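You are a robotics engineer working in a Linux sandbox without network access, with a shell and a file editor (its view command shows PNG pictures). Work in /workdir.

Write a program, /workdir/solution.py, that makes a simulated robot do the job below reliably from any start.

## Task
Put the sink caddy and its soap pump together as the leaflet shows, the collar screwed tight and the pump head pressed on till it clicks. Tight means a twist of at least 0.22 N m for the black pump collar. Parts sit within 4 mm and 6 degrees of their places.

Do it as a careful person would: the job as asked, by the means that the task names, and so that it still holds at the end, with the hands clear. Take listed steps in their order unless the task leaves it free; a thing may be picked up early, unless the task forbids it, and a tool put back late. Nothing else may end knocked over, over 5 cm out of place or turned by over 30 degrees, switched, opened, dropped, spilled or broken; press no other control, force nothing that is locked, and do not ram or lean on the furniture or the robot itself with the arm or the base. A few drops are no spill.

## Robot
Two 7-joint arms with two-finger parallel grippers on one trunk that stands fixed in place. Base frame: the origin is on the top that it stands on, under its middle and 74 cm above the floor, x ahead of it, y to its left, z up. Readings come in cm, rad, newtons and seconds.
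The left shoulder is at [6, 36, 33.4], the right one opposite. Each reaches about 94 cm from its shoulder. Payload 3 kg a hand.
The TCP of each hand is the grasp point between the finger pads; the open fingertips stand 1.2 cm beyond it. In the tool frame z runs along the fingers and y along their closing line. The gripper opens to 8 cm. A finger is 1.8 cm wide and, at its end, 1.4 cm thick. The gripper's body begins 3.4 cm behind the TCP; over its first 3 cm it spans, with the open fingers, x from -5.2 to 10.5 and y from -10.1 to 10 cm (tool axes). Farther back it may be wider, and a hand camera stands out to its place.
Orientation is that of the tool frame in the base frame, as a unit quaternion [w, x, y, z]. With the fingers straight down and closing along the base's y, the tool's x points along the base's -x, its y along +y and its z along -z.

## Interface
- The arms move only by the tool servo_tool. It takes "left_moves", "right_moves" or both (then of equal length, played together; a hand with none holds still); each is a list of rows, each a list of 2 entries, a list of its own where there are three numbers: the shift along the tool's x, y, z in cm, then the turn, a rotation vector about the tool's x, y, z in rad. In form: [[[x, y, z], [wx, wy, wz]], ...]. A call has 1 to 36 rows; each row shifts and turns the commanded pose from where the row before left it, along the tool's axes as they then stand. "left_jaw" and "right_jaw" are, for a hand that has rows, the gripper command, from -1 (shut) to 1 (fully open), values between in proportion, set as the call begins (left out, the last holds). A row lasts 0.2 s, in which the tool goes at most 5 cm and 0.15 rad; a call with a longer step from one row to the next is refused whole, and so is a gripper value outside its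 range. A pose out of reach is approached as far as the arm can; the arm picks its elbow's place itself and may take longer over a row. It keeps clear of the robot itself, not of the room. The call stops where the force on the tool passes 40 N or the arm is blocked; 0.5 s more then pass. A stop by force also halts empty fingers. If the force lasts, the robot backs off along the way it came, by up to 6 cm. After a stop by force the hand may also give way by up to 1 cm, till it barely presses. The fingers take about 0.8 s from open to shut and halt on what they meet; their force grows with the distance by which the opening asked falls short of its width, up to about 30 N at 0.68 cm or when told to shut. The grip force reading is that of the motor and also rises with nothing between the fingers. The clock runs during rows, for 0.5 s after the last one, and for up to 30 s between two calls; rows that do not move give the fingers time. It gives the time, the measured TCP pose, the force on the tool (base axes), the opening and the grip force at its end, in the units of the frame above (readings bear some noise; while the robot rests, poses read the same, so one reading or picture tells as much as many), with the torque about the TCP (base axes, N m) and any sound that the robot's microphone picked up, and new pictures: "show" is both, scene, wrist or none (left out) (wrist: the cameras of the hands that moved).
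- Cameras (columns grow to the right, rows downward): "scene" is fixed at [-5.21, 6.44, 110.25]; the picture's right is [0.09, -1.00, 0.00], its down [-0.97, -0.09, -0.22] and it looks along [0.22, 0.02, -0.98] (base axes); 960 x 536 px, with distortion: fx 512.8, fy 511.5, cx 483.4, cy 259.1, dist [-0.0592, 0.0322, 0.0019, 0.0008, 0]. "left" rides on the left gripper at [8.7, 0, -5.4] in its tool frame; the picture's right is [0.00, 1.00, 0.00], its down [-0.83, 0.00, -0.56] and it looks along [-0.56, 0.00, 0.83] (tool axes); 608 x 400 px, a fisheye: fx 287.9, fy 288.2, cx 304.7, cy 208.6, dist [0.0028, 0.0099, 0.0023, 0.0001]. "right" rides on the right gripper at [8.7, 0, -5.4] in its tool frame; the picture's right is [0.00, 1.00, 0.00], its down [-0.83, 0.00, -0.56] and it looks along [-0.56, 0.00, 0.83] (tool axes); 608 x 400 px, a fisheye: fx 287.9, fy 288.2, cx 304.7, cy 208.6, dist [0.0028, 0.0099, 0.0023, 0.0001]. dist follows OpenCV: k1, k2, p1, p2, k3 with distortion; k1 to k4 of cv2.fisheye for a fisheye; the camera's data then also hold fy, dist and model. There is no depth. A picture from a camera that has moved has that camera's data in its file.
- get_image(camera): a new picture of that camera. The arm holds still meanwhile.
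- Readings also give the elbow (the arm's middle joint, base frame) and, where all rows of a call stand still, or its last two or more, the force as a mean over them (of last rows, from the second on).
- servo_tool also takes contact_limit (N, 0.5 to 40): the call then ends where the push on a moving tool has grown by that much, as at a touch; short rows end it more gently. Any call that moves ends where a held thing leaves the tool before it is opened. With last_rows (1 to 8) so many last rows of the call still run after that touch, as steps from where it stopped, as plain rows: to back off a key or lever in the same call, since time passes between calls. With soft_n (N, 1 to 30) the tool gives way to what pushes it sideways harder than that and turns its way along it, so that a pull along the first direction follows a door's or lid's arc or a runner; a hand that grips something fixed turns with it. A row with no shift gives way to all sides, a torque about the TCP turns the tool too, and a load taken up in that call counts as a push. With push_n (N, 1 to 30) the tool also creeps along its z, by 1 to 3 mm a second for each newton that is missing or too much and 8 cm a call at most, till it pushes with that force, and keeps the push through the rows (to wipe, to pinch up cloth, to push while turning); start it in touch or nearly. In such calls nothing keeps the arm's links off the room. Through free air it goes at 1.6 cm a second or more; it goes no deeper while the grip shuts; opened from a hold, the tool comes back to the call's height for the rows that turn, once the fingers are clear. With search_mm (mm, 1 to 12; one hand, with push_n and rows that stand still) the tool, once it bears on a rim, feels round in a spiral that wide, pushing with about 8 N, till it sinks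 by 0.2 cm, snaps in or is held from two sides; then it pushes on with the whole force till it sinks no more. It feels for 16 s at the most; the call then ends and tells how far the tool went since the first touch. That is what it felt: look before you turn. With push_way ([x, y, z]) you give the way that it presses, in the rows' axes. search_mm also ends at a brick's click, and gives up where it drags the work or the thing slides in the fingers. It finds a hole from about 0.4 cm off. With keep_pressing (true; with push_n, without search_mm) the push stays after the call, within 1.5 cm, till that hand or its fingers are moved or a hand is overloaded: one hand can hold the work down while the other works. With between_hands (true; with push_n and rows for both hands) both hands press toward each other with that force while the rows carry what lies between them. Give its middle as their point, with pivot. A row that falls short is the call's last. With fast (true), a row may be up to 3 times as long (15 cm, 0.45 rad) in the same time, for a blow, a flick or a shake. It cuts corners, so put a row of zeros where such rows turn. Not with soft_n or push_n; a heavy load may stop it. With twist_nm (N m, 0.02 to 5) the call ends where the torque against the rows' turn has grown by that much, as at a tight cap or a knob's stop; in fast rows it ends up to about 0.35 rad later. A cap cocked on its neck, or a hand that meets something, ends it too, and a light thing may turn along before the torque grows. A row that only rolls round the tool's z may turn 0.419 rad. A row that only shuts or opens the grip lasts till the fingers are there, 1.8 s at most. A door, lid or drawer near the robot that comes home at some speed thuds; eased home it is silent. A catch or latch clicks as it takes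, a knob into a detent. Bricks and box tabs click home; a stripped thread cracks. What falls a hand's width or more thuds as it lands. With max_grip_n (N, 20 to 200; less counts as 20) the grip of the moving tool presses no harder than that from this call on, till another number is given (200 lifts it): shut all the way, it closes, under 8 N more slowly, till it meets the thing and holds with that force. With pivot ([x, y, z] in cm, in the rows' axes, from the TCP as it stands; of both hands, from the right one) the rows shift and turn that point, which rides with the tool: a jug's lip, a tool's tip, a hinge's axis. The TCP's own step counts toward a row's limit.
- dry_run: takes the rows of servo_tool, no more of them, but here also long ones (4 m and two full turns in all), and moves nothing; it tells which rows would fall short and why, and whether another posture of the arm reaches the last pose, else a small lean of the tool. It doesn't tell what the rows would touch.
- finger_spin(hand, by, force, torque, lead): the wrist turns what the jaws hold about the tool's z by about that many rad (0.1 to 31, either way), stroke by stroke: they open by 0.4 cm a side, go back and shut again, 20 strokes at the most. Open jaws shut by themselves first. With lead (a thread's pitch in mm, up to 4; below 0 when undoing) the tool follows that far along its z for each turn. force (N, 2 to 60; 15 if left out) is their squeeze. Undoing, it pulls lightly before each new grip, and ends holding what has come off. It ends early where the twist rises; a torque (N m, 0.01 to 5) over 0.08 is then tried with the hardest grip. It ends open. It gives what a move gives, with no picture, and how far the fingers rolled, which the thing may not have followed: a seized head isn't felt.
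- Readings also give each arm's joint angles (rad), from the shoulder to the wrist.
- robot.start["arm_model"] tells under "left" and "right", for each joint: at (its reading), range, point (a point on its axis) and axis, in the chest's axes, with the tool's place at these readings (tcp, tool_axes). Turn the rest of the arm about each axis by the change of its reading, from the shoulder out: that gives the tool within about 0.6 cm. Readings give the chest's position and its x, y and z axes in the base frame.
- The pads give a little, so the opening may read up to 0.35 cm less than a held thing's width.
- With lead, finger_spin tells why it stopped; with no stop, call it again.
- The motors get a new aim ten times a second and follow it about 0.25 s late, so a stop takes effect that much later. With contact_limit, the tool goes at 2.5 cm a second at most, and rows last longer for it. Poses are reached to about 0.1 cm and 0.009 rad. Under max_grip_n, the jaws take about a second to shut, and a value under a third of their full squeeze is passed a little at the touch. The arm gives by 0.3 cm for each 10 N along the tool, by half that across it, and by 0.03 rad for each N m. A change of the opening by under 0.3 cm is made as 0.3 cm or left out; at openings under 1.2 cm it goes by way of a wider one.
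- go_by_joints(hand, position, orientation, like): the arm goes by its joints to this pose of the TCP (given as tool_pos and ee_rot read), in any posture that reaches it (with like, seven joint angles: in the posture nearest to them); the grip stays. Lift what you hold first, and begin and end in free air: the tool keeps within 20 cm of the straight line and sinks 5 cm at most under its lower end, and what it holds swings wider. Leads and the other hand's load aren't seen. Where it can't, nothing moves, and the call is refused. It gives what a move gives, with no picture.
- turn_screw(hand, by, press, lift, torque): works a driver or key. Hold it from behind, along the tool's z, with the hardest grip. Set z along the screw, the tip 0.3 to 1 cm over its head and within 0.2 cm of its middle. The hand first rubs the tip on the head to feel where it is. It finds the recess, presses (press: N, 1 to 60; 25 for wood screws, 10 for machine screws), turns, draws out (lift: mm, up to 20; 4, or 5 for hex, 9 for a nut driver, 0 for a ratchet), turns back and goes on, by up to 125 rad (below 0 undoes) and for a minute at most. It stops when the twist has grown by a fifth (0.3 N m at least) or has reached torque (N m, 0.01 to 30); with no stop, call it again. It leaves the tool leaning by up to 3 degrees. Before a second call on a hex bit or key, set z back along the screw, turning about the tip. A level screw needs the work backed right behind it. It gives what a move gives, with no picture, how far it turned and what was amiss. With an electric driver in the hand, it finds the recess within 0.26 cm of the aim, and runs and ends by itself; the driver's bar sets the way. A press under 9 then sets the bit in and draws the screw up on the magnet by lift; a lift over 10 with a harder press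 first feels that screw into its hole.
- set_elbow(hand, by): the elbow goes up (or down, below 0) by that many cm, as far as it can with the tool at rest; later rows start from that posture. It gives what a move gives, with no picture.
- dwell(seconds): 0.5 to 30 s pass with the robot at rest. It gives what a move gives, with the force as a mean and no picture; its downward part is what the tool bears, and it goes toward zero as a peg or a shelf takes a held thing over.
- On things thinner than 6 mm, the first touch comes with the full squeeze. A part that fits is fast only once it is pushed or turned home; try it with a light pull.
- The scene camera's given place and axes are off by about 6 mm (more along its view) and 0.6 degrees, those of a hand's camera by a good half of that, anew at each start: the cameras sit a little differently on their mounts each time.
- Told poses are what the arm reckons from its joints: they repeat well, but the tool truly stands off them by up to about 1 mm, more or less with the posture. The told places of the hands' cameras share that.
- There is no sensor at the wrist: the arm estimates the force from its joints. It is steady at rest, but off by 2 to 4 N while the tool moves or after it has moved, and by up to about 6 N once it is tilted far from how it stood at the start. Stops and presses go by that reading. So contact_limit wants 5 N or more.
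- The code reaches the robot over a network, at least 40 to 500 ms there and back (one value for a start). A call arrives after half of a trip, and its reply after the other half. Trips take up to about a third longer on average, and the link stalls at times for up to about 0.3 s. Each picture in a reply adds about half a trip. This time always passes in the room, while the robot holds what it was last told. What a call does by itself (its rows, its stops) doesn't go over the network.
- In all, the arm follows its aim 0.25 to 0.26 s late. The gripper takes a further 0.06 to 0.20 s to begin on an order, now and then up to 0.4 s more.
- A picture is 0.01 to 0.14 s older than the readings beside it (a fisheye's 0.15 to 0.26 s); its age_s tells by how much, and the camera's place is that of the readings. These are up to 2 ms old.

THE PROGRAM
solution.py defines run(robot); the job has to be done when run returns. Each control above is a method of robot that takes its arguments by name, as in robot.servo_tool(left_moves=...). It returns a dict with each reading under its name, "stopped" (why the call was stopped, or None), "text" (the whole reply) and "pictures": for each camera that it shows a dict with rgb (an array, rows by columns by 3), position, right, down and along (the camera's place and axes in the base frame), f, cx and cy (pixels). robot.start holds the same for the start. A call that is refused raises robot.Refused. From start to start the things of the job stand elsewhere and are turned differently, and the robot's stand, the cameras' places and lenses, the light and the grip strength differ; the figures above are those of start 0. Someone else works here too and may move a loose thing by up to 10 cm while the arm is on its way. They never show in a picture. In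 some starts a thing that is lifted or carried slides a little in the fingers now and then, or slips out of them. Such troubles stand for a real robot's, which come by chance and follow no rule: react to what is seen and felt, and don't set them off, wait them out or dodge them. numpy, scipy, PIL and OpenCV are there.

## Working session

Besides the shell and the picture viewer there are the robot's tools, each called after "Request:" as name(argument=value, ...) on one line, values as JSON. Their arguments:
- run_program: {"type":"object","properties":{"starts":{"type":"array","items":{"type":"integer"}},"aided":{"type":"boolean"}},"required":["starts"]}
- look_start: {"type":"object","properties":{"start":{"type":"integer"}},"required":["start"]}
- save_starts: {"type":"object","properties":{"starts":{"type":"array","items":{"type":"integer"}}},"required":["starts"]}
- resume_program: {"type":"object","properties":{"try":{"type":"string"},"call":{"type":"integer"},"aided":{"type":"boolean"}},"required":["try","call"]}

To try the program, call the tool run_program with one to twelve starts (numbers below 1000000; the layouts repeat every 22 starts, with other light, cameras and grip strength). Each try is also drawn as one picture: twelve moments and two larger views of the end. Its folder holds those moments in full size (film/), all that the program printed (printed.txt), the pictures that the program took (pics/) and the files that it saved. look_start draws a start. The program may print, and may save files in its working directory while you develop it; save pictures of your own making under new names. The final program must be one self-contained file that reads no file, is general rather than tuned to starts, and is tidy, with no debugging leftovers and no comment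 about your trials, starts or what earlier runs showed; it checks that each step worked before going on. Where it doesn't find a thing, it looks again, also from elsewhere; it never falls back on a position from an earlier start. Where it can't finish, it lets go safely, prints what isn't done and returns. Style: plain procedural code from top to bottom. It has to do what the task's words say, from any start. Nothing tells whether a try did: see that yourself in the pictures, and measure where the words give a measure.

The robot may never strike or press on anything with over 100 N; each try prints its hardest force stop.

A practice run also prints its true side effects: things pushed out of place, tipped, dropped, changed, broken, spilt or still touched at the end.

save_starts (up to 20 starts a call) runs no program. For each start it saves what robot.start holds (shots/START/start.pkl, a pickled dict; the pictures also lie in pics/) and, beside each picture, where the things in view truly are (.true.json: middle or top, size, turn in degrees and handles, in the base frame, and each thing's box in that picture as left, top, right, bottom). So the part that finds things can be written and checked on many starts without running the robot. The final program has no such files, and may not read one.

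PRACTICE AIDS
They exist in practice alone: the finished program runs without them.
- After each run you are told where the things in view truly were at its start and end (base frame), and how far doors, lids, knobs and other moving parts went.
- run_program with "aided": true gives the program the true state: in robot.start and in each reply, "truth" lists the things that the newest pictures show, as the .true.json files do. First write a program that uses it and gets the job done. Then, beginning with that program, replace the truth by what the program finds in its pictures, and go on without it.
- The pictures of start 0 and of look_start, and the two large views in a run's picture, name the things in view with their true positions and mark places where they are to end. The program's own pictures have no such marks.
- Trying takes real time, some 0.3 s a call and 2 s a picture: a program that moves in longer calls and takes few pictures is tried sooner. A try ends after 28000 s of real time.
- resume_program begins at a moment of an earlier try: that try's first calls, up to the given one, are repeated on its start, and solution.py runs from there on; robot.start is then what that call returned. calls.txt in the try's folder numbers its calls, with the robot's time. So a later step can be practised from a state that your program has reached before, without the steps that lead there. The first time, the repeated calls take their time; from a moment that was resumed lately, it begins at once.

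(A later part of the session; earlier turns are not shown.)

```bash
cd /workdir && cat src/30_camera.py src/35_fit.py
```

```text
# ---------------------------------------------------------------- cameras

def told_camera(picture):
    pose = shift(picture['position'])
    pose[:3, :3] = Rotation.from_matrix(np.stack([picture[k] for k in ('right', 'down', 'along')], axis=1)).as_matrix()
    return pose


def make_view(picture, hand=None):
    """A picture with its lens, its edges, and how both arms stood when it was taken."""
    view = Record(image=picture['rgb'], hand=hand, told=told_camera(picture), nudge=np.eye(4),
                  fisheye=picture.get('model') == 'fisheye', dist=np.asarray(picture['dist'], float),
                  focal=np.array([picture['f'], picture['fy']]), centre=np.array([picture['cx'], picture['cy']]),
                  tools={h: tool_now(h) for h in HANDS}, boxes={h: hand_boxes(gap_now(h)) for h in HANDS},
                  balls={h: ball_places(h, joints_now(h))[0] for h in HANDS})
    if hand:
        view.tools[hand] = view.told @ inverse(world.lenses[hand])
    smooth = cv2.GaussianBlur(view.image.astype(np.float32), (0, 0), 0.7)
    bands = smooth @ np.float32([[0.3, 0.9, 0.45], [0.5, -0.9, 0.45], [0.2, 0, -0.9]])
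    light = cv2.GaussianBlur(bands[..., 0], (0, 0), 2.5)[..., None] * 0.6 + 0.25 * np.percentile(bands[..., 0], 90)
    du, dv = (cv2.Scharr(bands, -1, k, 1 - k) / 32 / light for k in (1, 0))
    view.slopes = np.stack([(du * du).sum(axis=2), (du * dv).sum(axis=2), (dv * dv).sum(axis=2)], axis=2)
    view.grain = max(0.004, np.sqrt(np.percentile((view.slopes[..., 0] + view.slopes[..., 2])[40:-40, 80:-80], 35)))
    few = smooth[::4, ::4].reshape(-1, 3)
    few = few[np.argsort(few.sum(axis=1))]
    view.white = np.median(few[int(0.78 * len(few)):int(0.96 * len(few))], axis=0) + 1
    world.whites[hand] = (world.whites[hand] + [view.white / view.white[1]])[:9]
    return view


def camera_pose(view):
    if view.hand is None:
        return view.told
    return view.tools[view.hand] @ view.nudge @ world.mounts[view.hand] @ world.lenses[view.hand]


def pixels(view, local):
    """Where points given in the camera's own axes fall in its picture."""
    x, y, z = local[..., 0], local[..., 1], local[..., 2]
    k = view.dist.astype(local.dtype)
    if view.fisheye:
        off = np.hypot(x, y) + 1e-9
        angle = np.arctan2(off, z)
        square = np.minimum(angle * angle, 2)
        scale = angle * (1 + square * (k[0] + square * (k[1] + square * (k[2] + square * k[3])))) / off
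        u, v = x * scale, y * scale
    else:
        x, y = x / np.maximum(z, 1e-3), y / np.maximum(z, 1e-3)
        square = np.minimum(x * x + y * y, 3)
        scale = 1 + square * (k[0] + square * (k[1] + square * k[4]))
        u = x * scale + 2 * k[2] * x * y + k[3] * (square + 2 * x * x)
        v = y * scale + k[2] * (square + 2 * y * y) + 2 * k[3] * x * y
    return np.stack([u, v], axis=-1) * view.focal.astype(local.dtype) + view.centre.astype(local.dtype)


def project(view, points):
    return pixels(view, moved(inverse(camera_pose(view)), points))


def in_picture(view, spots, border=3):
    height, width = view.image.shape[:2]
    u, v = spots[..., 0], spots[..., 1]
    inside = (u > border) & (u < width - 1 - border) & (v > border) & (v < height - 1 - border)
    if view.fisheye:
        inside &= (u - view.centre[0]) ** 2 + (v - view.centre[1]) ** 2 < (view.focal[0] * 1.04) ** 2
    return inside


def ramp(values, zero, one):
    return np.clip((values - zero) / (one - zero), 0, 1)


def blur(image, width):
    return cv2.GaussianBlur(image.astype(np.float32), (0, 0), width)


def glints(light, radius):
    """From 0 to 1, how near each pixel is to a spot that is brighter than all of a ring round it."""
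    smooth = blur(light, radius / 8)
    ring = cv2.circle(np.zeros((2 * radius + 1,) * 2, np.uint8), (radius, radius), radius, 1)
    return cv2.dilate(ramp(smooth - cv2.dilate(smooth, ring), 0.03, 0.2), np.ones((2 * radius - 1,) * 2, np.uint8))


def colour_map(view, colour):
    """How well each pixel agrees with one of the things' colours, from 0 to 1."""
    white = np.median(world.whites[view.hand], axis=0) * view.white[1]
    red, green, blue = np.moveaxis(np.log(blur(view.image, 0.7) / white.astype(np.float32) + 0.03), -1, 0)
    warm, leafy, light = red - blue, green - (red + blue) / 2, (red + green + blue) / 3
    tint, hue = warm + 0.15 * np.minimum(light, 0), leafy / np.maximum(warm, 0.1)
    grey = ramp(warm, -0.42, -0.2) * ramp(tint, 0.4, 0.2) * ramp(np.abs(leafy - 0.2 * np.maximum(warm, 0)), 0.12, 0.06)
    return {'blue': lambda: ramp(warm, -0.2, -0.36),
            'green': lambda: ramp(leafy - 0.2 * warm, 0.04, 0.09) * ramp(np.abs(warm), 0.4, 0.25),
            'red': lambda: ramp(leafy, -0.08, -0.2) * ramp(hue, -0.15, -0.3),
            'orange': lambda: ramp(tint, 0.15, 0.4) * ramp(hue, 0.11, 0.04) * ramp(hue, -0.35, -0.2),
            'wood': lambda: ramp(tint, 0.15, 0.33) * ramp(hue, 0, 0.06),
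            'gold': lambda: ramp(tint, 0.12, 0.35) * ramp(hue, 0.08, 0.18),
            'black': lambda: ramp(light, -0.7, -1.4) * ramp(np.abs(warm - 0.08), 0.45, 0.28),
            'stone': lambda: grey * ramp(blur(np.abs(light - blur(light, 2)), 2), 0.02, 0.07),
            'glint': lambda: np.maximum(glints(light, 4), glints(light, 8)) * blur(grey, 1.5),
            'pale': lambda: grey * ramp(light, -2.2, -1.2),
            'steel': lambda: grey}[colour]()


def stroke_map(view):
    """The picture's sharp edges as arrows that point along twice the angle of their normals."""
    uu, uv, vv = np.moveaxis(view.slopes, -1, 0)
    strength = np.sqrt(uu + vv) / view.grain
    ridge = np.maximum(strength - blur(strength, 2) - 0.4, 0)
    return np.stack([uu - vv, 2 * uv], axis=2) * (ridge / (ridge + 1) / (uu + vv + 1e-12))[..., None]


def sample(image, spots):
    """The picture's values at places between its pixels."""
    flat = spots.reshape(-1, 2).astype(np.float32)
    padded = np.pad(flat, ((0, 512 - len(flat) % 512), (0, 0))).reshape(-1, 512, 2)
    values = cv2.remap(image, padded, None, cv2.INTER_LINEAR, borderMode=cv2.BORDER_REPLICATE)
    return values.reshape(-1, *image.shape[2:])[:len(flat)].reshape(*spots.shape[:-1], *image.shape[2:])


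# ---------------------------------------------------------------- fitting shapes to the edges in pictures

def parent_pose(thing, view):
    if thing.hand is None:
        return np.eye(4)
    return view.tools[thing.hand] @ (view.nudge if thing.hand == view.hand else np.eye(4))


def behind_triangles(points, eye, triangles):
    rays = (points - eye).astype(np.float32)
    a, b, c = np.swapaxes(triangles - eye, 0, 1).astype(np.float32)
    volume = np.sum(a * np.cross(b, c), axis=1)
    one, two, three = (rays @ (np.cross(p, q) * np.sign(volume)[:, None]).T for p, q in ((a, b), (b, c), (c, a)))
    return ((one > 0) & (two > 0) & (three > 0) & (one + two + three > np.abs(volume))).any(axis=1)


def behind_robot(points, eye, view):
    """Which points an arm or a hand hides from the eye."""
    hidden = np.zeros(len(points), bool)
    rays = points - eye
    ways = unit(rays)
    for hand in HANDS:
        links = world.arms[hand].link < 7
        balls, radii = view.balls[hand][links] - eye, world.arms[hand].radius[links] - 0.5
        front = np.sqrt(np.maximum(np.sum(balls * balls, axis=1) - radii ** 2, 0.01))
        hidden |= ((ways @ balls.T > front) & (np.linalg.norm(rays, axis=1)[:, None] > front)).any(axis=1)
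        middles, halves = view.boxes[hand]
        start = moved(inverse(view.tools[hand]), eye)
        way = rays @ view.tools[hand][:3, :3] + 1e-9
        front = np.sqrt(np.maximum(np.sum((middles - start) ** 2 - halves ** 2, axis=1), 0))
        ray, box = np.nonzero((unit(way) @ (middles - start).T > front) & (np.abs(start - middles) > halves + 0.5).any(axis=1))
        one, two = ((middles[box] + side * halves[box] - start) / way[ray] for side in (-1, 1))
        enter, leave = np.minimum(one, two).max(axis=1), np.maximum(one, two).min(axis=1)
        hidden[ray[(enter < leave) & (enter < 0.99) & (leave > 0)]] = True
    return hidden


def in_sight(points, view, things):
    """Which points are in the picture and not hidden by the robot or by these things."""
    eye = camera_pose(view)[:3, 3]
    ways = unit(points - eye)
    seen = in_picture(view, project(view, points)) & ~behind_robot(points, eye, view)
    for thing in things:
        pose = parent_pose(thing, view) @ thing.pose
        middle = moved(pose, thing.shape.middle) - eye
        front = middle @ middle - thing.shape.radius ** 2
        near = seen & (ways @ middle > (np.sqrt(front) if front > 0 else -np.inf))
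        if near.any():
            seen[near] = ~behind_triangles(points[near], eye, moved(pose, thing.rough.triangles))
    return seen


def with_neighbours(things):
    names = [thing.name for thing in things]
    return list(things) + [t for t in world.things.values() if t.name not in names]


def outline(thing, view, things):
    """The thing's edge samples (place and stretch, in its own axes) that the view should show."""
    pose = parent_pose(thing, view) @ thing.pose
    place, span, one, two = np.swapaxes(thing.shape.edges, 0, 1)
    toward = unit(moved(inverse(pose), camera_pose(view)[:3, 3]) - place)
    first, second = np.sum(one * toward, axis=1) > 0, np.sum(two * toward, axis=1) > 0
    keep = np.flatnonzero((first != second) | (thing.shape.sharp & first & second))
    lifted = place[keep] + 0.12 * toward[keep] + 0.05 * unit(one + two)[keep]
    keep = keep[in_sight(moved(pose, lifted), view, things)] if len(keep) else keep
    return place[keep], span[keep]


def edge_strength(view, spots, normals):
    """How strongly the picture changes along the normals (and not across them), in grains."""
    uu, uv, vv = np.moveaxis(sample(view.slopes, spots), -1, 0)
    u, v = normals[..., 0], normals[..., 1]
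    along = np.maximum(u * u * uu + 2 * u * v * uv + v * v * vv, 0)
    return np.sqrt(along) / view.grain, np.sqrt(np.maximum(uu + vv - along, 0)) / view.grain


def find_edges(thing, view, samples, reach):
    """For each edge sample, the nearest clear edge of the picture within reach pixels."""
    pose = parent_pose(thing, view) @ thing.pose
    points = moved(pose, samples[0])
    spots = project(view, points)
    stretch = project(view, moved(pose, samples[0] + samples[1] * 0.1)) - spots
    normals = unit(stretch) @ [[0, 1], [-1, 0]]
    offsets = np.arange(-np.ceil(reach) - 1, np.ceil(reach) + 1.1)
    strength, across = edge_strength(view, spots[:, None] + normals[:, None] * offsets[:, None], normals[:, None])
    low, here, high = strength[:, :-2], strength[:, 1:-1], strength[:, 2:]
    place = offsets[1:-1] + np.clip((low - high) / (2 * np.minimum(low + high - 2 * here, -1e-6)), -0.5, 0.5)
    clear = np.maximum(here - 1.5 * across[:, 1:-1] - 1, 0) * ((here > low) & (here >= high))
    clear = clear / (clear + 2.5)
    best = (clear * np.exp(-0.5 * (place / (0.7 * reach)) ** 2)).argmax(axis=1)
    rows = np.arange(len(best))
    return Record(points=points, spots=spots, normals=normals, offset=place[rows, best], clear=clear[rows, best],
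                  length=np.minimum(np.linalg.norm(stretch, axis=1) * 10, 8))


def loosen(holder, key, pivot, spread):
    """Let the pose holder.key change in a fit: about the pivot, by about spread (3 shifts, 3 turns) in its parent's axes."""
    start = vars(holder)[key] if isinstance(holder, Record) else holder[key]
    return Record(owner=holder, slot=vars(holder) if isinstance(holder, Record) else holder, key=key, start=start,
                  pivot=moved(inverse(start), pivot), weight=1 / np.asarray(spread, float) ** 2)


def loosen_thing(thing, spread):
    return loosen(thing, 'pose', np.zeros(3) if thing.hand else moved(thing.pose, thing.shape.middle), spread)


def adjust(things, views, loose, reaches=(6, 4, 2.5, 1.5), focus=None):
    """Move what is loose (things, views' nudges, cameras' mounts) till the things' outlines lie on the pictures' edges."""
    size = 6 * len(loose)
    blockers = with_neighbours(things)
    for reach in reaches:
        sights = [(thing, view, outline(thing, view, blockers)) for thing in things for view in views]
        for _ in range(3):
            matrix = np.diag(np.concatenate([part.weight for part in loose]))
            pivots = [moved(part.slot[part.key], part.pivot) for part in loose]
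            pull = -matrix @ np.concatenate([[*(pivot - moved(part.start, part.pivot)), *turn_of(part.slot[part.key] @ inverse(part.start))]
                                             for part, pivot in zip(loose, pivots)])
            rates, offsets, weights = [np.zeros((0, size))], [[]], [[]]
            for thing, view, samples in sights:
                if len(samples[0]) == 0:
                    continue
                found = find_edges(thing, view, samples, reach)
                slope = np.stack([np.sum((project(view, found.points + 0.01 * axis) - found.spots) * found.normals, axis=1)
                                  for axis in np.eye(3)], axis=1) / 0.01
                rate = np.zeros((len(slope), size))
                for k, (part, pivot) in enumerate(zip(loose, pivots)):
                    if part.owner is thing:
                        parent, sign = parent_pose(thing, view), 1
                    elif (part.owner is view and thing.hand != view.hand) or (part.owner is world.mounts and part.key == view.hand):
                        parent, sign = view.tools[view.hand], -1
                    else:
                        continue
                    lever = np.cross(found.points - moved(parent, pivot), slope)
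                    rate[:, 6 * k:6 * k + 6] = sign * np.hstack([slope @ parent[:3, :3], lever @ parent[:3, :3]])
                rates.append(rate)
                offsets.append(found.offset)
                away = 0 if focus is None else np.linalg.norm(found.points - focus, axis=1) / 5
                weights.append(found.clear * found.length / 4 / (1 + away ** 4))
            rates, offsets, weights = np.vstack(rates), np.concatenate(offsets), np.concatenate(weights)
            step = np.zeros(size)
            for _ in range(4):
                trust = weights / (1 + ((offsets - rates @ step) / (0.4 * reach)) ** 2) ** 2 / (0.5 + 0.25 * reach) ** 2
                step = np.linalg.solve(matrix + (rates.T * trust) @ rates, pull + (rates.T * trust) @ offsets)
            for part, pivot, change in zip(loose, pivots, step.reshape(-1, 6)):
                part.slot[part.key] = shift(change[:3]) @ turn_about(pivot, change[3:]) @ part.slot[part.key]


def edge_support(thing, views, things=()):
    """The share of the thing's outline that the pictures bear out, and that outline's length in pixels."""
    blockers = with_neighbours([thing, *things])
    good = length = 0.0
    for view in views:
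        samples = outline(thing, view, blockers)
        if len(samples[0]):
            found = find_edges(thing, view, samples, 2)
            good += np.sum(found.length * np.minimum(found.clear * 2, 1) * np.exp(-0.5 * (found.offset / 1.1) ** 2))
            length += found.length.sum()
    return good / (length + 5), length
```

```bash
cd /workdir && cat src/40_see.py
```

```text
# ---------------------------------------------------------------- finding things

BOARDS = ('pump board', 'caddy board')
FURNITURE = ('base', *BOARDS, 'leaflet')
LEVELS = {**{name: [(0, 0, D['Px'], D['Py'], BOARD_TOP)] for name in BOARDS},
          'base': [(0, 0, D['Bx'], D['By'], BASE_TOP), (D['bx'], D['by'], D['bh'], D['bh'], 0.63),
                   (D['gx'], D['gy'], D['ghx'], D['ghy'], D['gz']), (D['cx'], D['cy'], 2.6, 2.6, 1.1)]}
# For each kind: the colour that gives it away, the height at which that shows, and the ways in which it can rest
# (how it is tipped, how it is rolled before that, and how many times it looks the same in a turn on the table).
LOOKS = {
    'base': ('green', 2.4, []), 'pump board': ('blue', 0.8, []), 'caddy board': ('blue', 0.8, []),
    'bottle': ('pale', 5, [(0, 0, 4), (90, 0, 1)]),
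    'barrel': ('pale', 1.2, [(88, 0, 1)]),
    'ball': ('glint', 1.0, [(0, 0, 0)]),
    'spring': ('gold', 1.0, [(0, 0, 0), (90, 0, 2)]),
    'plunger': ('red', 0.6, [(0, 0, 0), (94, 0, 1)]),
    'collar': ('black', 1.8, [(0, 0, 0), (180, 0, 0), (90, 0, 1)]),
    'head': ('steel', 1.7, [(0, 0, 1), (180, 0, 1)]),
    'post': ('wood', 1.0, [(90, 0, 2)]),
    'rail': ('steel', 0.7, [(89, 0, 1)]),
    'cup': ('orange', 2.5, [(0, 0, 0), (180, 0, 0), (90, 0, 1)]),
    'grid': ('wood', 1.2, [(0, 0, 2), (180, 0, 2)]),
    'brush': ('wood', 3.5, [(0, 0, 0), (93, 0, 1)]),
    'stone': ('stone', 2.0, [(0, 0, 2), (90, 0, 2)])}


def ways_to_rest(thing):
    return [(turn(Y * tip * DEG) @ turn(Z * roll * DEG), count) for tip, roll, count in LOOKS[thing.kind][2]]


def ground(points):
    """The height of the table, a board or the base under each point."""
    height = np.zeros(len(points))
    for name, levels in LEVELS.items():
        if name in world.things:
            local = moved(inverse(world.things[name].pose), points)[:, :2]
            for x, y, half_x, half_y, z in levels:
                height[(np.abs(local - [x, y]) < [half_x, half_y]).all(axis=1)] = z
    return height


def on_table(points):
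    """Which points are over the free part of the table."""
    x, y = (points - world.origin)[:, :2].T
    feet = [([-1, 0], 9.5)] + [(world.arms[hand].point[0, :2] - [2, 0], 10.5) for hand in HANDS]
    free = np.all([np.linalg.norm(points[:, :2] - middle, axis=1) > radius for middle, radius in feet], axis=0)
    return free & (np.abs(y) < 58) & (x < 32) & (points[:, 0] > -3)


def square(reach, step):
    """Level offsets on a square grid."""
    line = np.linspace(-reach, reach, 2 * int(round(reach / step)) + 1)
    return np.stack(np.meshgrid(line, line, 0.0, indexing='ij'), axis=-1).reshape(-1, 3)


def settle(thing, pose):
    """The pose in which the thing comes to rest when it is set down like this."""
    for reach in (0.36, 0.08, 0.015, 0.003):
        points = moved(pose, thing.shape.cloud)
        foot = np.append(moved(pose, thing.shape.weight)[:2], points[:, 2].min())
        points = points[points[:, 2] < foot[2] + 1.5]
        slopes = square(reach, reach / 4)
        lifts = (ground(points) - points[:, 2] - slopes @ (points - foot).T).max(axis=1)
        best = (lifts + 0.02 * np.linalg.norm(slopes, axis=1)).argmin()
        pose = shift(Z * lifts[best]) @ turn_about(foot, np.cross(slopes[best], Z)) @ pose
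    return pose


def rests_near(thing, pose, reach):
    """The different rests that the thing finds when it is set down like this, give or take reach."""
    found, near = [], np.array([[0, 0, 0], X, -X, Y, -Y])
    spot = moved(pose, thing.shape.weight)
    for offset in near * reach if np.ptp(ground(spot + near * (reach + thing.shape.radius))) else near[:1]:
        rest = shift(-offset) @ settle(thing, shift(offset) @ pose)
        if all(abs(rest[2, 3] - other[2, 3]) > 0.3 or angle_between(rest[:3, 2], other[:3, 2]) > 0.1 for other in found):
            found.append(rest)
    return found


def rest_poses(thing, spot):
    """For each way in which the thing may rest, its poses at about this spot."""
    step = np.clip(50 / thing.shape.radius, 3, 22)
    if thing.kind in FURNITURE:
        return [[shift(spot * [1, 1, 0]) @ turn(Z * yaw * DEG) @ shift(-thing.shape.middle * [1, 1, 0]) for yaw in np.arange(-7, 8) * step]]
    ways = []
    for lying, count in ways_to_rest(thing):
        ways.append([])
        for yaw in np.linspace(0, 360 / count, pieces(360 / count, step), endpoint=False) if count else [0]:
            pose = shift(spot) @ turn(Z * yaw * DEG) @ lying @ shift(-thing.shape.weight)
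            ways[-1] += rests_near(thing, pose, 0.5 + thing.shape.radius / 4)
    return ways


def known_pixels(view, but):
    """The pixels that show things already found; of the boards and the base, only their edges."""
    mask = np.zeros(view.image.shape[:2], np.uint8)
    for thing in world.things.values():
        pose = parent_pose(thing, view) @ thing.pose
        if thing.name in LEVELS:
            for spot in project(view, moved(pose, thing.shape.edges[:, 0])).astype(int).tolist():
                cv2.circle(mask, spot, 3, 1, -1)
        elif thing.name != but:
            spots = project(view, moved(pose, thing.rough.cloud))
            spots = spots[in_picture(view, spots, -30)].astype(np.int32)
            if len(spots):
                cv2.fillConvexPoly(mask, cv2.convexHull(spots), 1)
    return cv2.dilate(mask, np.ones((3, 3), np.uint8))


def hints(thing, views, centre, reach):
    """Places, the likeliest first, where the views show the thing's colour with edges that nothing known accounts for."""
    colour, height, _ = LOOKS[thing.kind]
    spots = square(reach, 0.5) + centre * [1, 1, 0]
    side, width = int(np.sqrt(len(spots))), min(thing.shape.radius * 0.8, 1.5 if colour == 'red' else 9)
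    spots[:, 2] = ground(spots) + height
    total = weight = 0
    for view in views:
        evidence = blur(view.colours[colour], 1.5)
        if colour in ('pale', 'steel', 'wood', 'gold'):
            evidence *= blur(np.linalg.norm(stroke_map(view), axis=2), 2)
        where = project(view, spots)
        eye = camera_pose(view)[:3, 3]
        seen = in_picture(view, where) & (sample(known_pixels(view, thing.name), where) == 0)
        seen &= on_table(spots + (spots - eye) * (spots[:, 2] / np.maximum(eye[2] - spots[:, 2], 1))[:, None])
        seen[seen] = ~behind_robot(spots[seen], eye, view)
        share = blur(seen.reshape(side, side), width)
        total += np.sqrt(blur((sample(evidence, where) * seen).reshape(side, side), width) * share)
        weight += share
    free = on_table(spots)
    for name, decoy in world.decoys:
        free &= (name != thing.name) | (np.linalg.norm((spots - decoy)[:, :2], axis=1) > 2)
    heat = total / (weight + 1) * free.reshape(side, side)
    peaks = np.flatnonzero((heat == cv2.dilate(heat, np.ones((7, 7), np.uint8))) & (heat > max(0.02, 0.3 * heat.max())))
    return spots[peaks[np.argsort(-heat.ravel()[peaks])]]


def painted(thing, view, blockers):
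    """Points on the thing's faces that the view should show, their colours and their shares of the picture."""
    faces = thing.shape.faces[::1 + len(thing.shape.faces) // 150]
    points = moved(thing.pose, faces[:, :3])
    toward = unit(camera_pose(view)[:3, 3] - points)
    share = np.sum(toward @ thing.pose[:3, :3] * faces[:, 3:6], axis=1) * faces[:, 6]
    keep = np.flatnonzero(share > 0.2 * faces[:, 6])
    keep = keep[in_sight(points[keep] + 0.15 * toward[keep], view, blockers)]
    return points[keep], faces[keep, 7].astype(int), share[keep]


def colour_share(thing, views, offsets, blockers):
    """How much of the thing has the right colour in the views, when it is shifted by each offset; its rarest colour counts most."""
    good, area = np.zeros((len(COLOURS), len(offsets))), np.zeros(len(COLOURS))
    for view in views:
        points, colours, share = painted(thing, view, blockers)
        for k in np.unique(colours):
            where = project(view, points[colours == k] + offsets[:, None])
            good[k] += sample(view.colours[COLOURS[k]], where) @ share[colours == k]
            area[k] += share[colours == k].sum()
    return (good[area > 0] / area[area > 0, None]).min(axis=0) if area.any() else good[0]


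def stroke_share(thing, views, offsets, blockers):
    """How well the thing's outline follows the views' edges, when it is shifted by each offset."""
    good, length = np.zeros(len(offsets)), 40.0
    for view in views:
        place, span = outline(variant(thing, shape=thing.rough), view, blockers)
        points = moved(thing.pose, place)
        stretch = (project(view, moved(thing.pose, place + span * 0.1)) - project(view, points)) * 10
        (u, v), size = unit(stretch).T, np.linalg.norm(stretch, axis=1)
        arrows = sample(view.wide, project(view, points + offsets[:, None]))
        good += arrows[..., 0] @ ((v * v - u * u) * size) - arrows[..., 1] @ (2 * u * v * size)
        length += size.sum()
    return good / length


def prepare(thing, views):
    """Give the views the maps that a search for the thing needs."""
    for view in views:
        view.colours = {COLOURS[k]: colour_map(view, COLOURS[k]) for k in np.unique(thing.shape.faces[:, 7]).astype(int)}
        width = 1.8 + thing.shape.radius / 8
        view.wide = blur(stroke_map(view), width) * width * 1.5


def belief(thing, views):
    """From 0 to 1, how well the views bear out that the thing is where it is thought to be."""
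    edges, colour = edge_support(thing, views)[0], colour_share(thing, views, np.zeros((1, 3)), with_neighbours([thing]))[0]
    return np.sqrt(edges) * colour * 1.3 if thing.kind == 'ball' else edges * np.sqrt(min(1, colour * (1 + 2 * (thing.kind == 'plunger'))))


def find_hole(post, views):
    """Of the poses in which a post fills the same room, take the one that has its hole where the views show it."""
    flips = (0, np.pi) if abs(post.pose[2, 2]) < 0.7 else (0,)
    poses = [post.pose @ turn_about(post.shape.middle, Y * flip) @ turn(Z * roll) for flip in flips for roll in (0, np.pi / 2)]
    scores = [(lambda share, length: (share - 0.3) * length)(*edge_support(variant(post, pose=pose), views)) for pose in poses]
    note('  hole', np.array(scores))  # DEV
    post.pose = poses[np.argmax(scores)]


def fit_resting(thing, views, reaches):
    """Fit a thing that may rest aslant, then as it would come to rest there; the belief in the better fit is returned."""
    fits, starts = [], [thing.pose]
    if thing.kind not in FURNITURE:
        adjust([thing], views, [loosen_thing(thing, [0.7, 0.7, 0.2, 0.1, 0.1, 0.2])], reaches)
        fits.append((belief(thing, views) * 0.85, thing.pose))
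        middle = moved(thing.pose, thing.shape.middle)
        starts = [shift((middle - moved(rest, thing.shape.middle)) * [1, 1, 0]) @ rest for rest in rests_near(thing, thing.pose, 0.6)
                  if angle_between(rest[:3, 2], thing.pose[:3, 2]) < 0.16 or thing.kind == 'ball']
    for thing.pose in starts:
        lean = 0.003 if np.abs(thing.pose[2, :3]).max() > 0.999 else 0.02
        adjust([thing], views, [loosen_thing(thing, [0.7, 0.7, 0.03, lean, lean, 0.1])], reaches)
        fits.append((belief(thing, views), thing.pose))
    best, thing.pose = max(fits, key=lambda entry: entry[0])
    if thing.kind == 'post':
        find_hole(thing, views)
    return best


def overlaps(thing):
    """Whether the thing would stand inside one that is already found."""
    points = moved(thing.pose, thing.rough.cloud)
    others = obstacles([thing.name, *LEVELS])
    return np.mean(others.query(points, distance_upper_bound=0.4)[0] < 0.4) > 0.2


def best_views(views, spot, count):
    """Some views, from different sides, that show the spot from near."""
    around = spot + np.vstack([np.eye(3), -np.eye(3)[:2]]) * 1.5 + Z * 0.5
    rays = np.array([spot - camera_pose(view)[:3, 3] for view in views])
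    worth = np.array([in_sight(around, view, world.things.values()).mean() * view.focal[0] for view in views])
    worth /= np.maximum(np.linalg.norm(rays, axis=1), 25)
    chosen = []
    while len(chosen) < count and worth.max() > 0.8:
        chosen.append(worth.argmax())
        worth *= np.minimum(1, 0.5 + angle_between(rays, rays[chosen[-1]]))
        worth[chosen] = 0
    return [views[k] for k in chosen]


def match_at(thing, views, ways, offsets):
    """Try the thing's poses, each shifted by these offsets; it is left in the best, and the belief in that is returned."""
    tries = []
    for rank, poses in enumerate(ways):
        found = []
        for thing.pose in poses:
            blockers = with_neighbours([thing])
            scores = stroke_share(thing, views, offsets, blockers)
            found.append((scores.max(), scores, thing.pose))
        found.sort(key=lambda entry: -entry[0])
        for _, scores, thing.pose in found[:4]:
            top = np.argsort(-scores)[:16]
            scores = scores[top] * (0.2 + colour_share(thing, views[:2], offsets[top], blockers))
            tries.append((scores.max() * (0.88 if rank else 1), rank, shift(offsets[top[scores.argmax()]]) @ thing.pose))
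    tries.sort(key=lambda entry: -entry[0])
    results, ranks = [(0.0, thing.pose)], []
    for score, rank, thing.pose in tries:
        if score > max(0.05, 0.7 * tries[0][0]) and ranks.count(rank) < 2:
            score = fit_resting(thing, views, (6, 4, 2.5, 1.5) if thing.shape.radius > 5 else (4, 2.5, 1.5))
            results.append((score * (0.88 if rank else 1) * (not overlaps(thing)), thing.pose))
            ranks.append(rank)
    best, thing.pose = max(results, key=lambda entry: entry[0])
    return best


def perches(kind):
    """The poses in which the boards' holders keep a thing of this kind."""
    board, poses = {'barrel': ('pump board', [shift(D['ax'], D['ay'], BOARD_TOP)]),
                    'post': ('caddy board', [shift(9.5, y, 1) @ turn(Z * np.pi / 2) for y in (6.2, -0.2)]),
                    'rail': ('caddy board', [shift(-1.5 + side * 10.07, -8.1, 2.7) @ turn(-Y * side * np.pi / 2) for side in (1, -1)])
                    }.get(kind, (None, []))
    return [world.things[board].pose @ pose for pose in poses]


def search(name, views, centre, reach, guesses=()):
    """Look for the thing in the guessed poses, then within reach of the centre; the likeliest find is returned."""
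    world.things.pop(name, None)
    thing = make_thing(name, shift(centre))
    prepare(thing, views)
    best = (0.0, thing.pose)
    for thing.pose in (*guesses, *perches(thing.kind)):
        chosen = best_views(views, middle_of(thing), 4)
        if chosen and best[0] < 0.45 and np.abs(middle_of(thing) - centre)[:2].max() < reach + 1:
            best = max(best, (fit_resting(thing, chosen, (6, 4, 2.5, 1.5)) * (not overlaps(thing)), thing.pose), key=lambda entry: entry[0])
            note('  guess', name, best[0], middle_of(thing), len(chosen))  # DEV
    span = min(6, 0.7 + thing.shape.radius * (0.8 if name == 'bottle' else 0.5))
    for spot in hints(thing, views, centre, reach)[:6]:
        chosen = best_views(views, spot, 4)
        if chosen and best[0] < 0.45:
            best = max(best, (match_at(thing, chosen, rest_poses(thing, spot), square(span, 0.3 + span / 20)), thing.pose), key=lambda entry: entry[0])
            note('  try', name, spot, best[0], middle_of(thing), len(chosen))  # DEV
    thing.belief, thing.pose = best
    note('search', name, thing.belief, middle_of(thing), angle_between(thing.pose[:3, 2], Z) / DEG, 'TRUE', tr(name))  # DEV
    return thing
```

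```bash
cd /workdir && cat src/50_arm.py src/60_motion.py
```

```text
# ---------------------------------------------------------------- the arms' reach and room

def make_arm(hand, reply):
    """The arm's joints, and a row of balls (link, middle, radius) that covers its links."""
    model = reply['arm_model'][hand]
    chest = shift(reply['chest position'])
    chest[:3, :3] = np.transpose(reply['chest axes'])
    point, axis = moved(chest, model['point']), unit(np.array(model['axis']) @ chest[:3, :3].T)
    tool = shift(model['tcp'])
    tool[:3, :3] = Rotation.from_matrix(np.transpose(model['tool_axes'])).as_matrix()
    tool = chest @ tool
    shoulder, elbow, wrist = point[0], point[3], point[4]
    upper = unit(point[2] - shoulder)
    fore = axis[4] * np.sign(axis[4] @ (wrist - elbow))
    balls = [(0, shoulder - Z * down, radius) for down, radius in ((28, 7.2), (20, 6.8), (12, 6.8))]
    balls += [(0, shoulder - Z * 28 - X * 7, 10.0)]
    balls += [(1, shoulder + axis[1] * side, 6.6) for side in (-6.5, 0, 6.5)]
    balls += [(2, shoulder + upper * out, 6.6) for out in (10, 17, 24)]
    balls += [(3, elbow + axis[3] * side, 6.2) for side in (-5.5, 0, 5.5)]
    balls += [(4, wrist - fore * back, 6.2) for back in (32, 25)]
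    balls += [(5, wrist - fore * back + axis[5] * side, radius)
              for back, radius in ((17, 4.6), (9, 4.6), (0, 5.2)) for side in (-6.5, 0, 6.5)]
    balls += [(6, moved(tool, -Z * back), radius) for back, radius in ((13, 4.6), (17, 4.6), (21, 5.0), (26, 4.8))]
    balls += [(7, moved(tool, [0, side, -back]), 4.0) for side in (-7, -2.5, 2.5, 7) for back in (6.5, 11)]
    balls += [(7, moved(tool, middle), 2.6) for middle in ([8.7, 0, -5.4], [0, 4, -1], [0, -4, -1], [0, 0, -1])]
    link, middle, radius = (np.array(column) for column in zip(*balls))
    low, high = np.transpose(model['range'])
    return Record(at=np.array(model['at']), point=point, axis=axis, tool=tool, low=low, high=high,
                  link=link, middle=middle, radius=radius, rest=np.array([0, -0.6, 0, 2.5, 0, 1.24, -0.3]))


def link_poses(hand, joints):
    """For rows of joint angles, how each of the eight links has moved."""
    arm = world.arms[hand]
    angle = (np.atleast_2d(joints) - arm.at)[..., None, None]
    cross = np.cross(np.eye(3)[None], arm.axis[:, None])
    steps = np.tile(np.eye(4), (len(angle), 8, 1, 1))
    steps[:, 1:, :3, :3] = np.eye(3) + np.sin(angle) * cross + (1 - np.cos(angle)) * (cross @ cross)
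    steps[:, 1:, :3, 3] = arm.point - (steps[:, 1:, :3, :3] @ arm.point[..., None])[..., 0]
    for link in range(2, 8):
        steps[:, link] = steps[:, link - 1] @ steps[:, link]
    return steps


def tool_poses(hand, joints):
    return link_poses(hand, joints)[:, 7] @ world.arms[hand].tool


def ball_places(hand, joints):
    arm = world.arms[hand]
    links = link_poses(hand, joints)[:, arm.link]
    return (links[..., :3, :3] @ arm.middle[..., None])[..., 0] + links[..., :3, 3]


def solve_joints(hand, goals, seeds, rounds=60, ease=0.0):
    """Joint angles for each goal from its seed, and whether they reach it; ease pulls off the joints' limits."""
    arm = world.arms[hand]
    joints = np.array(np.broadcast_to(seeds, (len(goals), 7)), float)
    for done in range(rounds + 1):
        links = link_poses(hand, joints)
        tool = links[:, 7] @ arm.tool
        miss = np.hstack([(goals[:, :3, 3] - tool[:, :3, 3]) / 30, turn_of(goals @ np.swapaxes(tool * (np.arange(4) < 3), 1, 2))])
        if done == rounds:
            return joints, np.linalg.norm(miss, axis=1) < 0.004
        axis = (links[:, :7, :3, :3] @ arm.axis[..., None])[..., 0]
        point = (links[:, :7, :3, :3] @ arm.point[..., None])[..., 0] + links[:, :7, :3, 3]
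        rates = np.swapaxes(np.concatenate([np.cross(axis, tool[:, None, :3, 3] - point) / 30, axis], axis=2), 1, 2)
        pull = np.exp((arm.low - joints) / 0.15) - np.exp((joints - arm.high) / 0.15)
        pull = pull * ease * (done < rounds - 12)
        rest = miss - (rates @ pull[..., None])[..., 0]
        square = rates @ np.swapaxes(rates, 1, 2) + np.eye(6) * 0.002
        step = pull + (np.swapaxes(rates, 1, 2) @ np.linalg.solve(square, rest[..., None]))[..., 0]
        step *= np.minimum(1, 0.4 / (np.abs(step).max(axis=1, keepdims=True) + 1e-9))
        joints = np.clip(joints + step, arm.low + 0.02, arm.high - 0.02)


def hand_boxes(gap):
    """Middles and half sizes of boxes, in the tool's axes, that cover the hand with a little to spare."""
    boxes = [((-2.6, -10.5, -10), (2.6, 10.5, -3.15)), ((-3.4, -6, -10), (3.4, 6, -5.5)),
             ((-4.7, -9.3, -15), (4.7, 9.3, -9.8)), ((-1.5, -10.5, -13), (1.5, 10.5, -9.8)),
             ((-5.5, -2.2, -8.5), (-2, 2.2, -3.8)), ((6.5, -2.0, -7.8), (10.8, 2.0, -3.3)), ((2, -1, -10.3), (7.5, 1, -5.7))]
    for side in (-1, 1):
        boxes += [((-0.95, side * gap / 2, -0.8), (0.95, side * (gap / 2 + 1.45), 1.2)),
                  ((-1.1, side * (gap / 2 + 0.3), -2.0), (1.1, side * (gap / 2 + 2.2), -0.8)),
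                  ((-1.2, side * (gap / 2 + 0.6), -3.4), (1.2, side * (gap / 2 + 2.7), -2.0))]
    boxes = np.array(boxes, float)
    return boxes.mean(axis=1), np.abs(boxes[:, 1] - boxes[:, 0]) / 2


def box_corners(middles, halves):
    signs = np.array([[x, y, z] for x in (-1, 1) for y in (-1, 1) for z in (-1, 1)])
    return (middles[:, None] + halves[:, None] * signs).reshape(-1, 3)


def obstacles(skip=(), above=-1.0):
    """Points on all the known things, but those in skip."""
    clouds = [moved(pose_of(t), t.shape.cloud) for t in world.things.values() if t.name not in skip]
    points = np.concatenate(clouds + [[[0, 0, 500]]])
    return cKDTree(points[points[:, 2] > above])


def wall_room(points):
    """The distance to the walls, the wall shelf, what stands on the next table and, till it is found, where the leaflet may be."""
    x, y, z = np.moveaxis(points - world.origin, -1, 0)
    leaflet = np.max([0.8 * (16 - x) + 0.6 * z, np.abs(y) - 34, z - 26.5], axis=0) + 100 * ('leaflet' in world.things)
    return np.min([40 - x, 59.5 - y, np.maximum(13 - x, 76 - z), np.maximum(y + 61, z - 30), leaflet], axis=0)


def box_room(points, gap):
    """The least distance of points, given in the tool's axes, from the hand."""
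    middles, halves = hand_boxes(gap)
    points = points[(np.abs(points - [2.6, 0, -6.9]) < [12.2, 14.5, 12.1]).all(axis=1)].astype(np.float32)
    if len(points) == 0:
        return 4.0
    out = [np.abs(points[:, k, None] - middles[:, k].astype(np.float32)) - halves[:, k].astype(np.float32) for k in range(3)]
    inside = np.maximum(np.maximum(out[0], out[1]), out[2]).min()
    return float(inside if inside < 0 else np.sqrt(sum(np.maximum(side, 0) ** 2 for side in out).min()))


def hand_room(tools, gap, tree, load=None):
    """The free room, up to 4 cm, round the hand and the points it carries, for each tool pose."""
    tools = np.asarray(tools)
    corners = box_corners(*hand_boxes(gap))
    hull = np.vstack([[[0, -5, -8], [0, 5, -8], [5, 0, -6], [0, 0, -2]], corners, np.zeros((0, 3)) if load is None else load])
    hull = hull @ np.swapaxes(tools[:, :3, :3], 1, 2) + tools[:, None, :3, 3]
    room = np.minimum(4, np.minimum(hull[..., 2] - world.floor, wall_room(hull) - 1).min(axis=1))
    close = (tree.query(hull[:, :4], distance_upper_bound=14)[0] < [14, 14, 11, 11.5]).any(axis=1)
    for i in np.flatnonzero(close & (room > -1)):
        room[i] = min(room[i], box_room((tree.data - tools[i, :3, 3]) @ tools[i, :3, :3], gap))
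    if load is not None:
        room = np.minimum(room, tree.query(hull[:, -len(load):], distance_upper_bound=4.2)[0].min(axis=1) - 0.2)
    return room


def arms_apart(hand, balls, others):
    """The room between the arm's balls and the other arm in any of its postures."""
    arm, other = world.arms[hand], world.arms[OTHER[hand]]
    theirs = ball_places(OTHER[hand], others)
    apart = cdist(balls[:, arm.link > 1].reshape(-1, 3), theirs.reshape(-1, 3)) - np.tile(other.radius, len(theirs))
    return (apart.min(axis=1).reshape(len(balls), -1) - arm.radius[arm.link > 1]).min(axis=1) - 1.5


def arm_room(hand, joints, tree, others=None):
    """The free room round the arm's links, for each row of joint angles; others are the other arm's angles."""
    arm = world.arms[hand]
    balls = ball_places(hand, joints)
    links, swinging = (arm.link > 1) & (arm.link < 7), arm.link > 1
    room = np.minimum(wall_room(balls) - 1.5, balls[..., 2] - 0.5 - world.floor)
    room = np.minimum(room, np.minimum(tree.query(balls, distance_upper_bound=14)[0], 14) - 0.5)
    room = (room - arm.radius)[:, links].min(axis=1)
    mast = np.hypot(balls[..., 0] + 1, balls[..., 1]) - np.where(balls[..., 2] < 25, 7.5, 4.5) - arm.radius
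    apart = arms_apart(hand, balls, joints_now(OTHER[hand]) if others is None else others)
    outer, inner = arm.link >= 5, arm.link <= 1
    folded = np.linalg.norm(balls[:, outer, None] - balls[:, None, inner], axis=3) - arm.radius[inner]
    folded -= (arm.radius + np.where(arm.link == 7, 1.5, 0.5))[outer, None]
    return np.min([room, mast[:, swinging].min(axis=1), apart, folded.min(axis=(1, 2))], axis=0)


def posture_cost(hand, joints):
    """Low for postures that are far from the joints' limits and free to move every way."""
    arm = world.arms[hand]
    margin = np.minimum(joints - arm.low, arm.high - joints)
    links = link_poses(hand, joints)
    axis = (links[:, :7, :3, :3] @ arm.axis[..., None])[..., 0]
    point = (links[:, :7, :3, :3] @ arm.point[..., None])[..., 0] + links[:, :7, :3, 3]
    rates = np.concatenate([np.cross(axis, (links[:, 7] @ arm.tool)[:, None, :3, 3] - point) / 30, axis], axis=2)
    freedom = np.linalg.svd(rates, compute_uv=False)[:, -1]
    return (3 * np.exp(-margin / 0.12).sum(axis=1) + 3 * np.exp(-freedom / 0.08)
            + 0.15 * (joints[:, [2, 4]] ** 2).sum(axis=1))


def postures(hand, chains, tree, others=None):
    """For each chain of nearby tool poses, the best joint angles along it and their cost (inf: out of reach)."""
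    arm, now = world.arms[hand], joints_now(hand)
    chains = np.asarray(chains)
    seeds = np.array([now, [0, 0, 0, 2.3, 0, 0.8, 0]] + [np.array(seed) * [side, 1, side, 1, side, 1, 1] for side in (-1, 1) for seed in (
        [-0.2, 0.35, 0, 2.85, 2.55, -0.05, 0], [-0.4, 0.3, 0, 2.8, 1.5, 0, 0], [-0.8, 0.3, 1, 2.3, 0, 0.7, 0],
        [-0.9, 0.8, 1.2, 2.0, -1.2, 0.9, 0])])
    goals = np.repeat(chains, len(seeds), axis=0)
    joints = np.tile(seeds, (len(chains), 1))
    fresh = np.arange(len(joints)) % len(seeds) > 0
    bearing = np.arctan2(*(goals[:, 0, 1::-1, 3] - arm.point[0, 1::-1]).T) * arm.axis[0, 2]
    joints[fresh, 0] += bearing[fresh]
    roll = turn_of(inverse(tool_poses(hand, joints)) @ goals[:, 0])[:, 2] * np.sign(arm.axis[6] @ arm.tool[:3, 2])
    centre = (arm.low[6] + arm.high[6]) / 2
    joints[fresh, 6] = (centre + (joints[:, 6] + roll - centre + np.pi) % (2 * np.pi) - np.pi)[fresh]
    cost, route = np.zeros(len(joints)), []
    for k in range(chains.shape[1]):
        good = np.isfinite(cost)
        joints = joints.copy()
        if good.any():
            joints[good], reached = solve_joints(hand, goals[good, k], joints[good], 14 if k else 50, 0 if k else 0.25)
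            room = arm_room(hand, joints[good], tree, others)
            here = posture_cost(hand, joints[good]) + 1.5 * np.exp(-room / 2)
            if k:
                here += 3 * np.maximum(np.abs(joints - route[-1])[good].max(axis=1) - 0.5, 0)
            cost[good] = np.where(reached & (room > 0), np.maximum(cost[good], here), np.inf)
        route.append(joints)
    cost += 0.04 * np.abs(route[0] - now).sum(axis=1)
    best = cost.reshape(len(chains), -1).argmin(axis=1) + np.arange(len(chains)) * len(seeds)
    return np.stack(route, axis=1)[best], cost[best]


# ---------------------------------------------------------------- moving

def joints_now(hand):
    return np.array(world.reply[hand + '_joint angles'])


def tool_now(hand):
    pose = shift(world.reply[hand + '_tool_pos'])
    pose[:3, :3] = Rotation.from_quat(np.roll(world.reply[hand + '_ee_rot'], -1)).as_matrix()
    return pose


def gap_now(hand):
    return world.reply[hand + '_finger_gap']


def force_now(hand):
    return np.array(world.reply[hand + '_contact_force'])


def held_by(hand):
    return [thing for thing in world.things.values() if thing.hand == hand]


def load_of(hand):
    """Points, in the tool's axes, on what the hand holds."""
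    return next((moved(thing.pose, thing.rough.cloud[::3]) for thing in held_by(hand)), None)


def around(hand):
    """The obstacles that this hand has to keep clear of."""
    return obstacles([thing.name for thing in held_by(hand)])


def take_in(reply):
    world.reply = reply
    world.heard += str(reply.get('heard') or '')


def row_between(a, b):
    step = inverse(a) @ b
    return [step[:3, 3].tolist(), turn_of(step).tolist()]


def servo(hand, goals, step=3.0, still=0, **options):
    """Straight moves of the tool through the goals; returns why it stopped short, or None."""
    poses = [world.aims[hand]]
    for goal in goals:
        start = poses[-1]
        count = pieces(max(np.linalg.norm(goal[:3, 3] - start[:3, 3]) / step,
                           np.linalg.norm(turn_of(inverse(start) @ goal)) / 0.12), 1)
        poses += [blend(start, goal, (k + 1) / count) for k in range(count)]
    poses += poses[-1:] * still
    if 'jaw' in options:
        options[hand + '_jaw'] = options.pop('jaw')
    for first in range(0, len(poses) - 1, 36):
        part = poses[first:first + 37]
        rows = [row_between(a, b) for a, b in zip(part, part[1:])]
        take_in(world.robot.servo_tool(**{hand + '_moves': rows}, **options))
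        guided = 'push_n' in options or 'soft_n' in options
        world.aims[hand] = tool_now(hand) if world.reply['stopped'] or guided else part[-1]
        if world.reply['stopped']:
            return world.reply['stopped']
    return None


def glide(hand, goals, step=1.0, **options):
    """Straight moves that have to arrive, with nothing in their way."""
    stop = servo(hand, goals, step, **options)
    for last in (False, True):
        miss = inverse(tool_now(hand)) @ goals[-1]
        if not stop and np.linalg.norm(miss[:3, 3]) < 0.3 and np.linalg.norm(turn_of(miss)) < 0.04:
            return
        world.aims[hand] = tool_now(hand)
        note('glide missed', hand, stop, miss[:3, 3], turn_of(miss), joints_now(hand), dev_text())  # DEV
        if stop or last:
            world.troubles.append((hand, goals[-1]))
            raise Trouble(f"the {hand} hand did not arrive ({stop or 'out of reach'})")
        stop = servo(hand, goals[-1:], step, **options)


def joint_line(a, b):
    return np.linspace(a, b, pieces(np.abs(b - a).max(), 0.05) + 1)


def route_room(hand, a, b, tree):
    """The least room along the joints' straight way from a to b, beyond what is asked for there."""
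    line = joint_line(a, b)
    room = arm_room(hand, line, tree)
    if room.min() < min(0, room[0] - 0.3):
        return -1.0
    tools = tool_poses(hand, line)
    room = hand_room(tools, gap_now(hand), tree, load_of(hand))
    if held_by(hand):
        others = ball_places(OTHER[hand], joints_now(OTHER[hand]))[0]
        apart = [(cdist(moved(tool, load_of(hand)[::4]), others) - world.arms[OTHER[hand]].radius).min() for tool in tools]
        room = np.minimum(room, apart)
    gone = np.linalg.norm(tools[:, :3, 3] - tools[0, :3, 3], axis=1) + 10 * np.abs(line - a).max(axis=1)
    left = np.linalg.norm(tools[:, :3, 3] - tools[-1, :3, 3], axis=1) + 10 * np.abs(line - b).max(axis=1)
    asked = np.minimum(2.5, np.minimum(room[0] - 0.25 + 0.1 * gone, room[-1] - 0.25 + 0.1 * left))
    return (room - asked).min()


def find_route(hand, goal, tree):
    """Postures that lead from where the arm is to the goal through free air (None: no way was found)."""
    start = joints_now(hand)
    if route_room(hand, start, goal, tree) >= 0:
        return [goal]
    arm, nodes = world.arms[hand], [start, goal]
    for joints in (start, (start + goal) / 2, goal):
        tool = tool_poses(hand, joints)[0]
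        outward = unit((tool[:3, 3] - arm.point[0]) * [1, 1, 0])
        lifted = [shift(Z * up + outward * out) @ tool for up, out in ((5, 0), (12, 0), (22, 0), (12, 10), (12, -10), (22, 16))]
        found, reached = solve_joints(hand, np.array(lifted), joints, 25)
        nodes += list(found[reached])
    tried = {(0, 1): False}
    for spreads in ((0.25, 0.5), (0.15, 0.4, 0.8), (0.3, 0.6, 1.0)):
        for spread in spreads:
            part = np.clip(world.random.uniform(-0.3, 1.3, (36, 1)), 0, 1)
            extra = start * part + goal * (1 - part) + world.random.normal(0, spread, (36, 7))
            extra = np.clip(extra - np.array([0, 1, 0, 1, 0, 0, 0]) * min(spread, 0.4), arm.low + 0.1, arm.high - 0.1)
            free = (arm_room(hand, extra, tree) > 1) & (hand_room(tool_poses(hand, extra), gap_now(hand), tree, load_of(hand)) > 3)
            nodes += list(extra[free])
        length = cdist(nodes, nodes) ** 1.2 + 0.5
        for (i, j), free in tried.items():
            length[i, j] = length[i, j] * 0.7 if free else np.inf
        for _ in range(150):
            before = dijkstra(length, indices=0, return_predecessors=True)[1]
            if before[1] < 0:
                break
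            way = [1]
            while way[0] != 0:
                way.insert(0, before[way[0]])
            for i, j in zip(way, way[1:]):
                if (i, j) not in tried:
                    tried[i, j] = route_room(hand, nodes[i], nodes[j], tree) >= 0
                    length[i, j] = length[i, j] * 0.7 if tried[i, j] else np.inf
                if not tried[i, j]:
                    break
            else:
                return [nodes[k] for k in way[1:]]
    return None


def go_leg(hand, joints, goal=None, tries=4):
    """One straight move of the joints: in halves where the tool would swing wide, in part by rows where it is refused."""
    start = joints_now(hand)
    tools = tool_poses(hand, joint_line(start, joints))
    places = tools[:, :3, 3]
    straight = np.linspace(places[0], places[-1], len(places))
    if np.linalg.norm(places - straight, axis=1).max() > 14 or places[:, 2].min() < straight[:, 2].min() - 3.5:
        go_leg(hand, (start + joints) / 2)
        return go_leg(hand, joints, goal)
    goal = tools[-1] if goal is None else goal
    try:
        take_in(world.robot.go_by_joints(hand=hand, position=goal[:3, 3].tolist(), like=joints.tolist(),
                                         orientation=np.roll(Rotation.from_matrix(goal[:3, :3]).as_quat(), 1).tolist()))
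        world.aims[hand] = tool_now(hand) if world.reply['stopped'] else goal
    except world.robot.Refused as refusal:
        if tries == 0 or route_room(hand, start, joints, around(hand)) < -0.5:
            raise Trouble(f'the {hand} arm refused a move ({refusal})')
        if servo(hand, tools[2:len(tools) // tries + 2:2] if tries > 1 else [*tools[2::2], goal]) is None and tries > 1:
            return go_leg(hand, joints, goal, tries - 1)
    if world.reply['stopped']:
        raise Trouble(f"the {hand} arm was stopped ({world.reply['stopped']})")


def travel(hand, goal, joints, first=True):
    """Take the tool through free air to the goal, which the arm reaches with these joint angles."""
    legs = find_route(hand, joints, around(hand))
    if legs is None and first and not world.parked[OTHER[hand]]:
        park(OTHER[hand], False)
        legs = find_route(hand, joints, around(hand))
    world.troubles.append((hand, goal))
    if legs is None:
        raise Trouble(f'no free way for the {hand} arm')
    world.parked[hand] = False
    for leg in legs[:-1]:
        go_leg(hand, leg)
    go_leg(hand, joints, goal)
    if np.linalg.norm((tool_now(hand) - goal)[:3, 3]) > 0.3:
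        world.aims[hand] = tool_now(hand)
        glide(hand, [goal])
    world.troubles.pop()


def park(hand, first=True):
    if not world.parked[hand]:
        rest = world.arms[hand].rest
        travel(hand, tool_poses(hand, rest)[0], rest, first)
        world.parked[hand] = True


def make_way(hand, joints):
    """Park the other arm if it is near any of these postures."""
    if arms_apart(hand, ball_places(hand, joints), joints_now(OTHER[hand])).min() < 2:
        park(OTHER[hand])


def set_jaws(hand, gap, **options):
    if gap == 0 or abs(gap_now(hand) - gap) > 0.25:
        servo(hand, [], still=1, jaw=float(np.clip(gap / 4 - 1, -1, 1)), **options)


def take_view(camera):
    view = make_view(world.robot.get_image(camera=camera)['pictures'][camera], camera if camera in HANDS else None)
    dev_view(view)  # DEV
    return view


def wake(robot):
    world.robot, world.reply, world.things, world.random = robot, robot.start, {}, np.random.default_rng(1)
    world.arms = {hand: make_arm(hand, robot.start) for hand in HANDS}
    world.aims = {hand: tool_now(hand) for hand in HANDS}
    world.lenses = {hand: inverse(tool_now(hand)) @ told_camera(robot.start['pictures'][hand]) for hand in HANDS}
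    world.mounts = {hand: np.eye(4) for hand in HANDS}
    world.whites = {camera: [] for camera in (None, *HANDS)}
    world.samples = {hand: variant(make_view(robot.start['pictures'][hand], hand), slopes=None) for hand in HANDS}
    world.parked, world.troubles, world.decoys, world.built, world.heard = {hand: False for hand in HANDS}, [], [], [], ''
    world.origin, world.floor, world.lowest = np.array([28.0, -5.0, 0.0]), 26.0, 26.0
```

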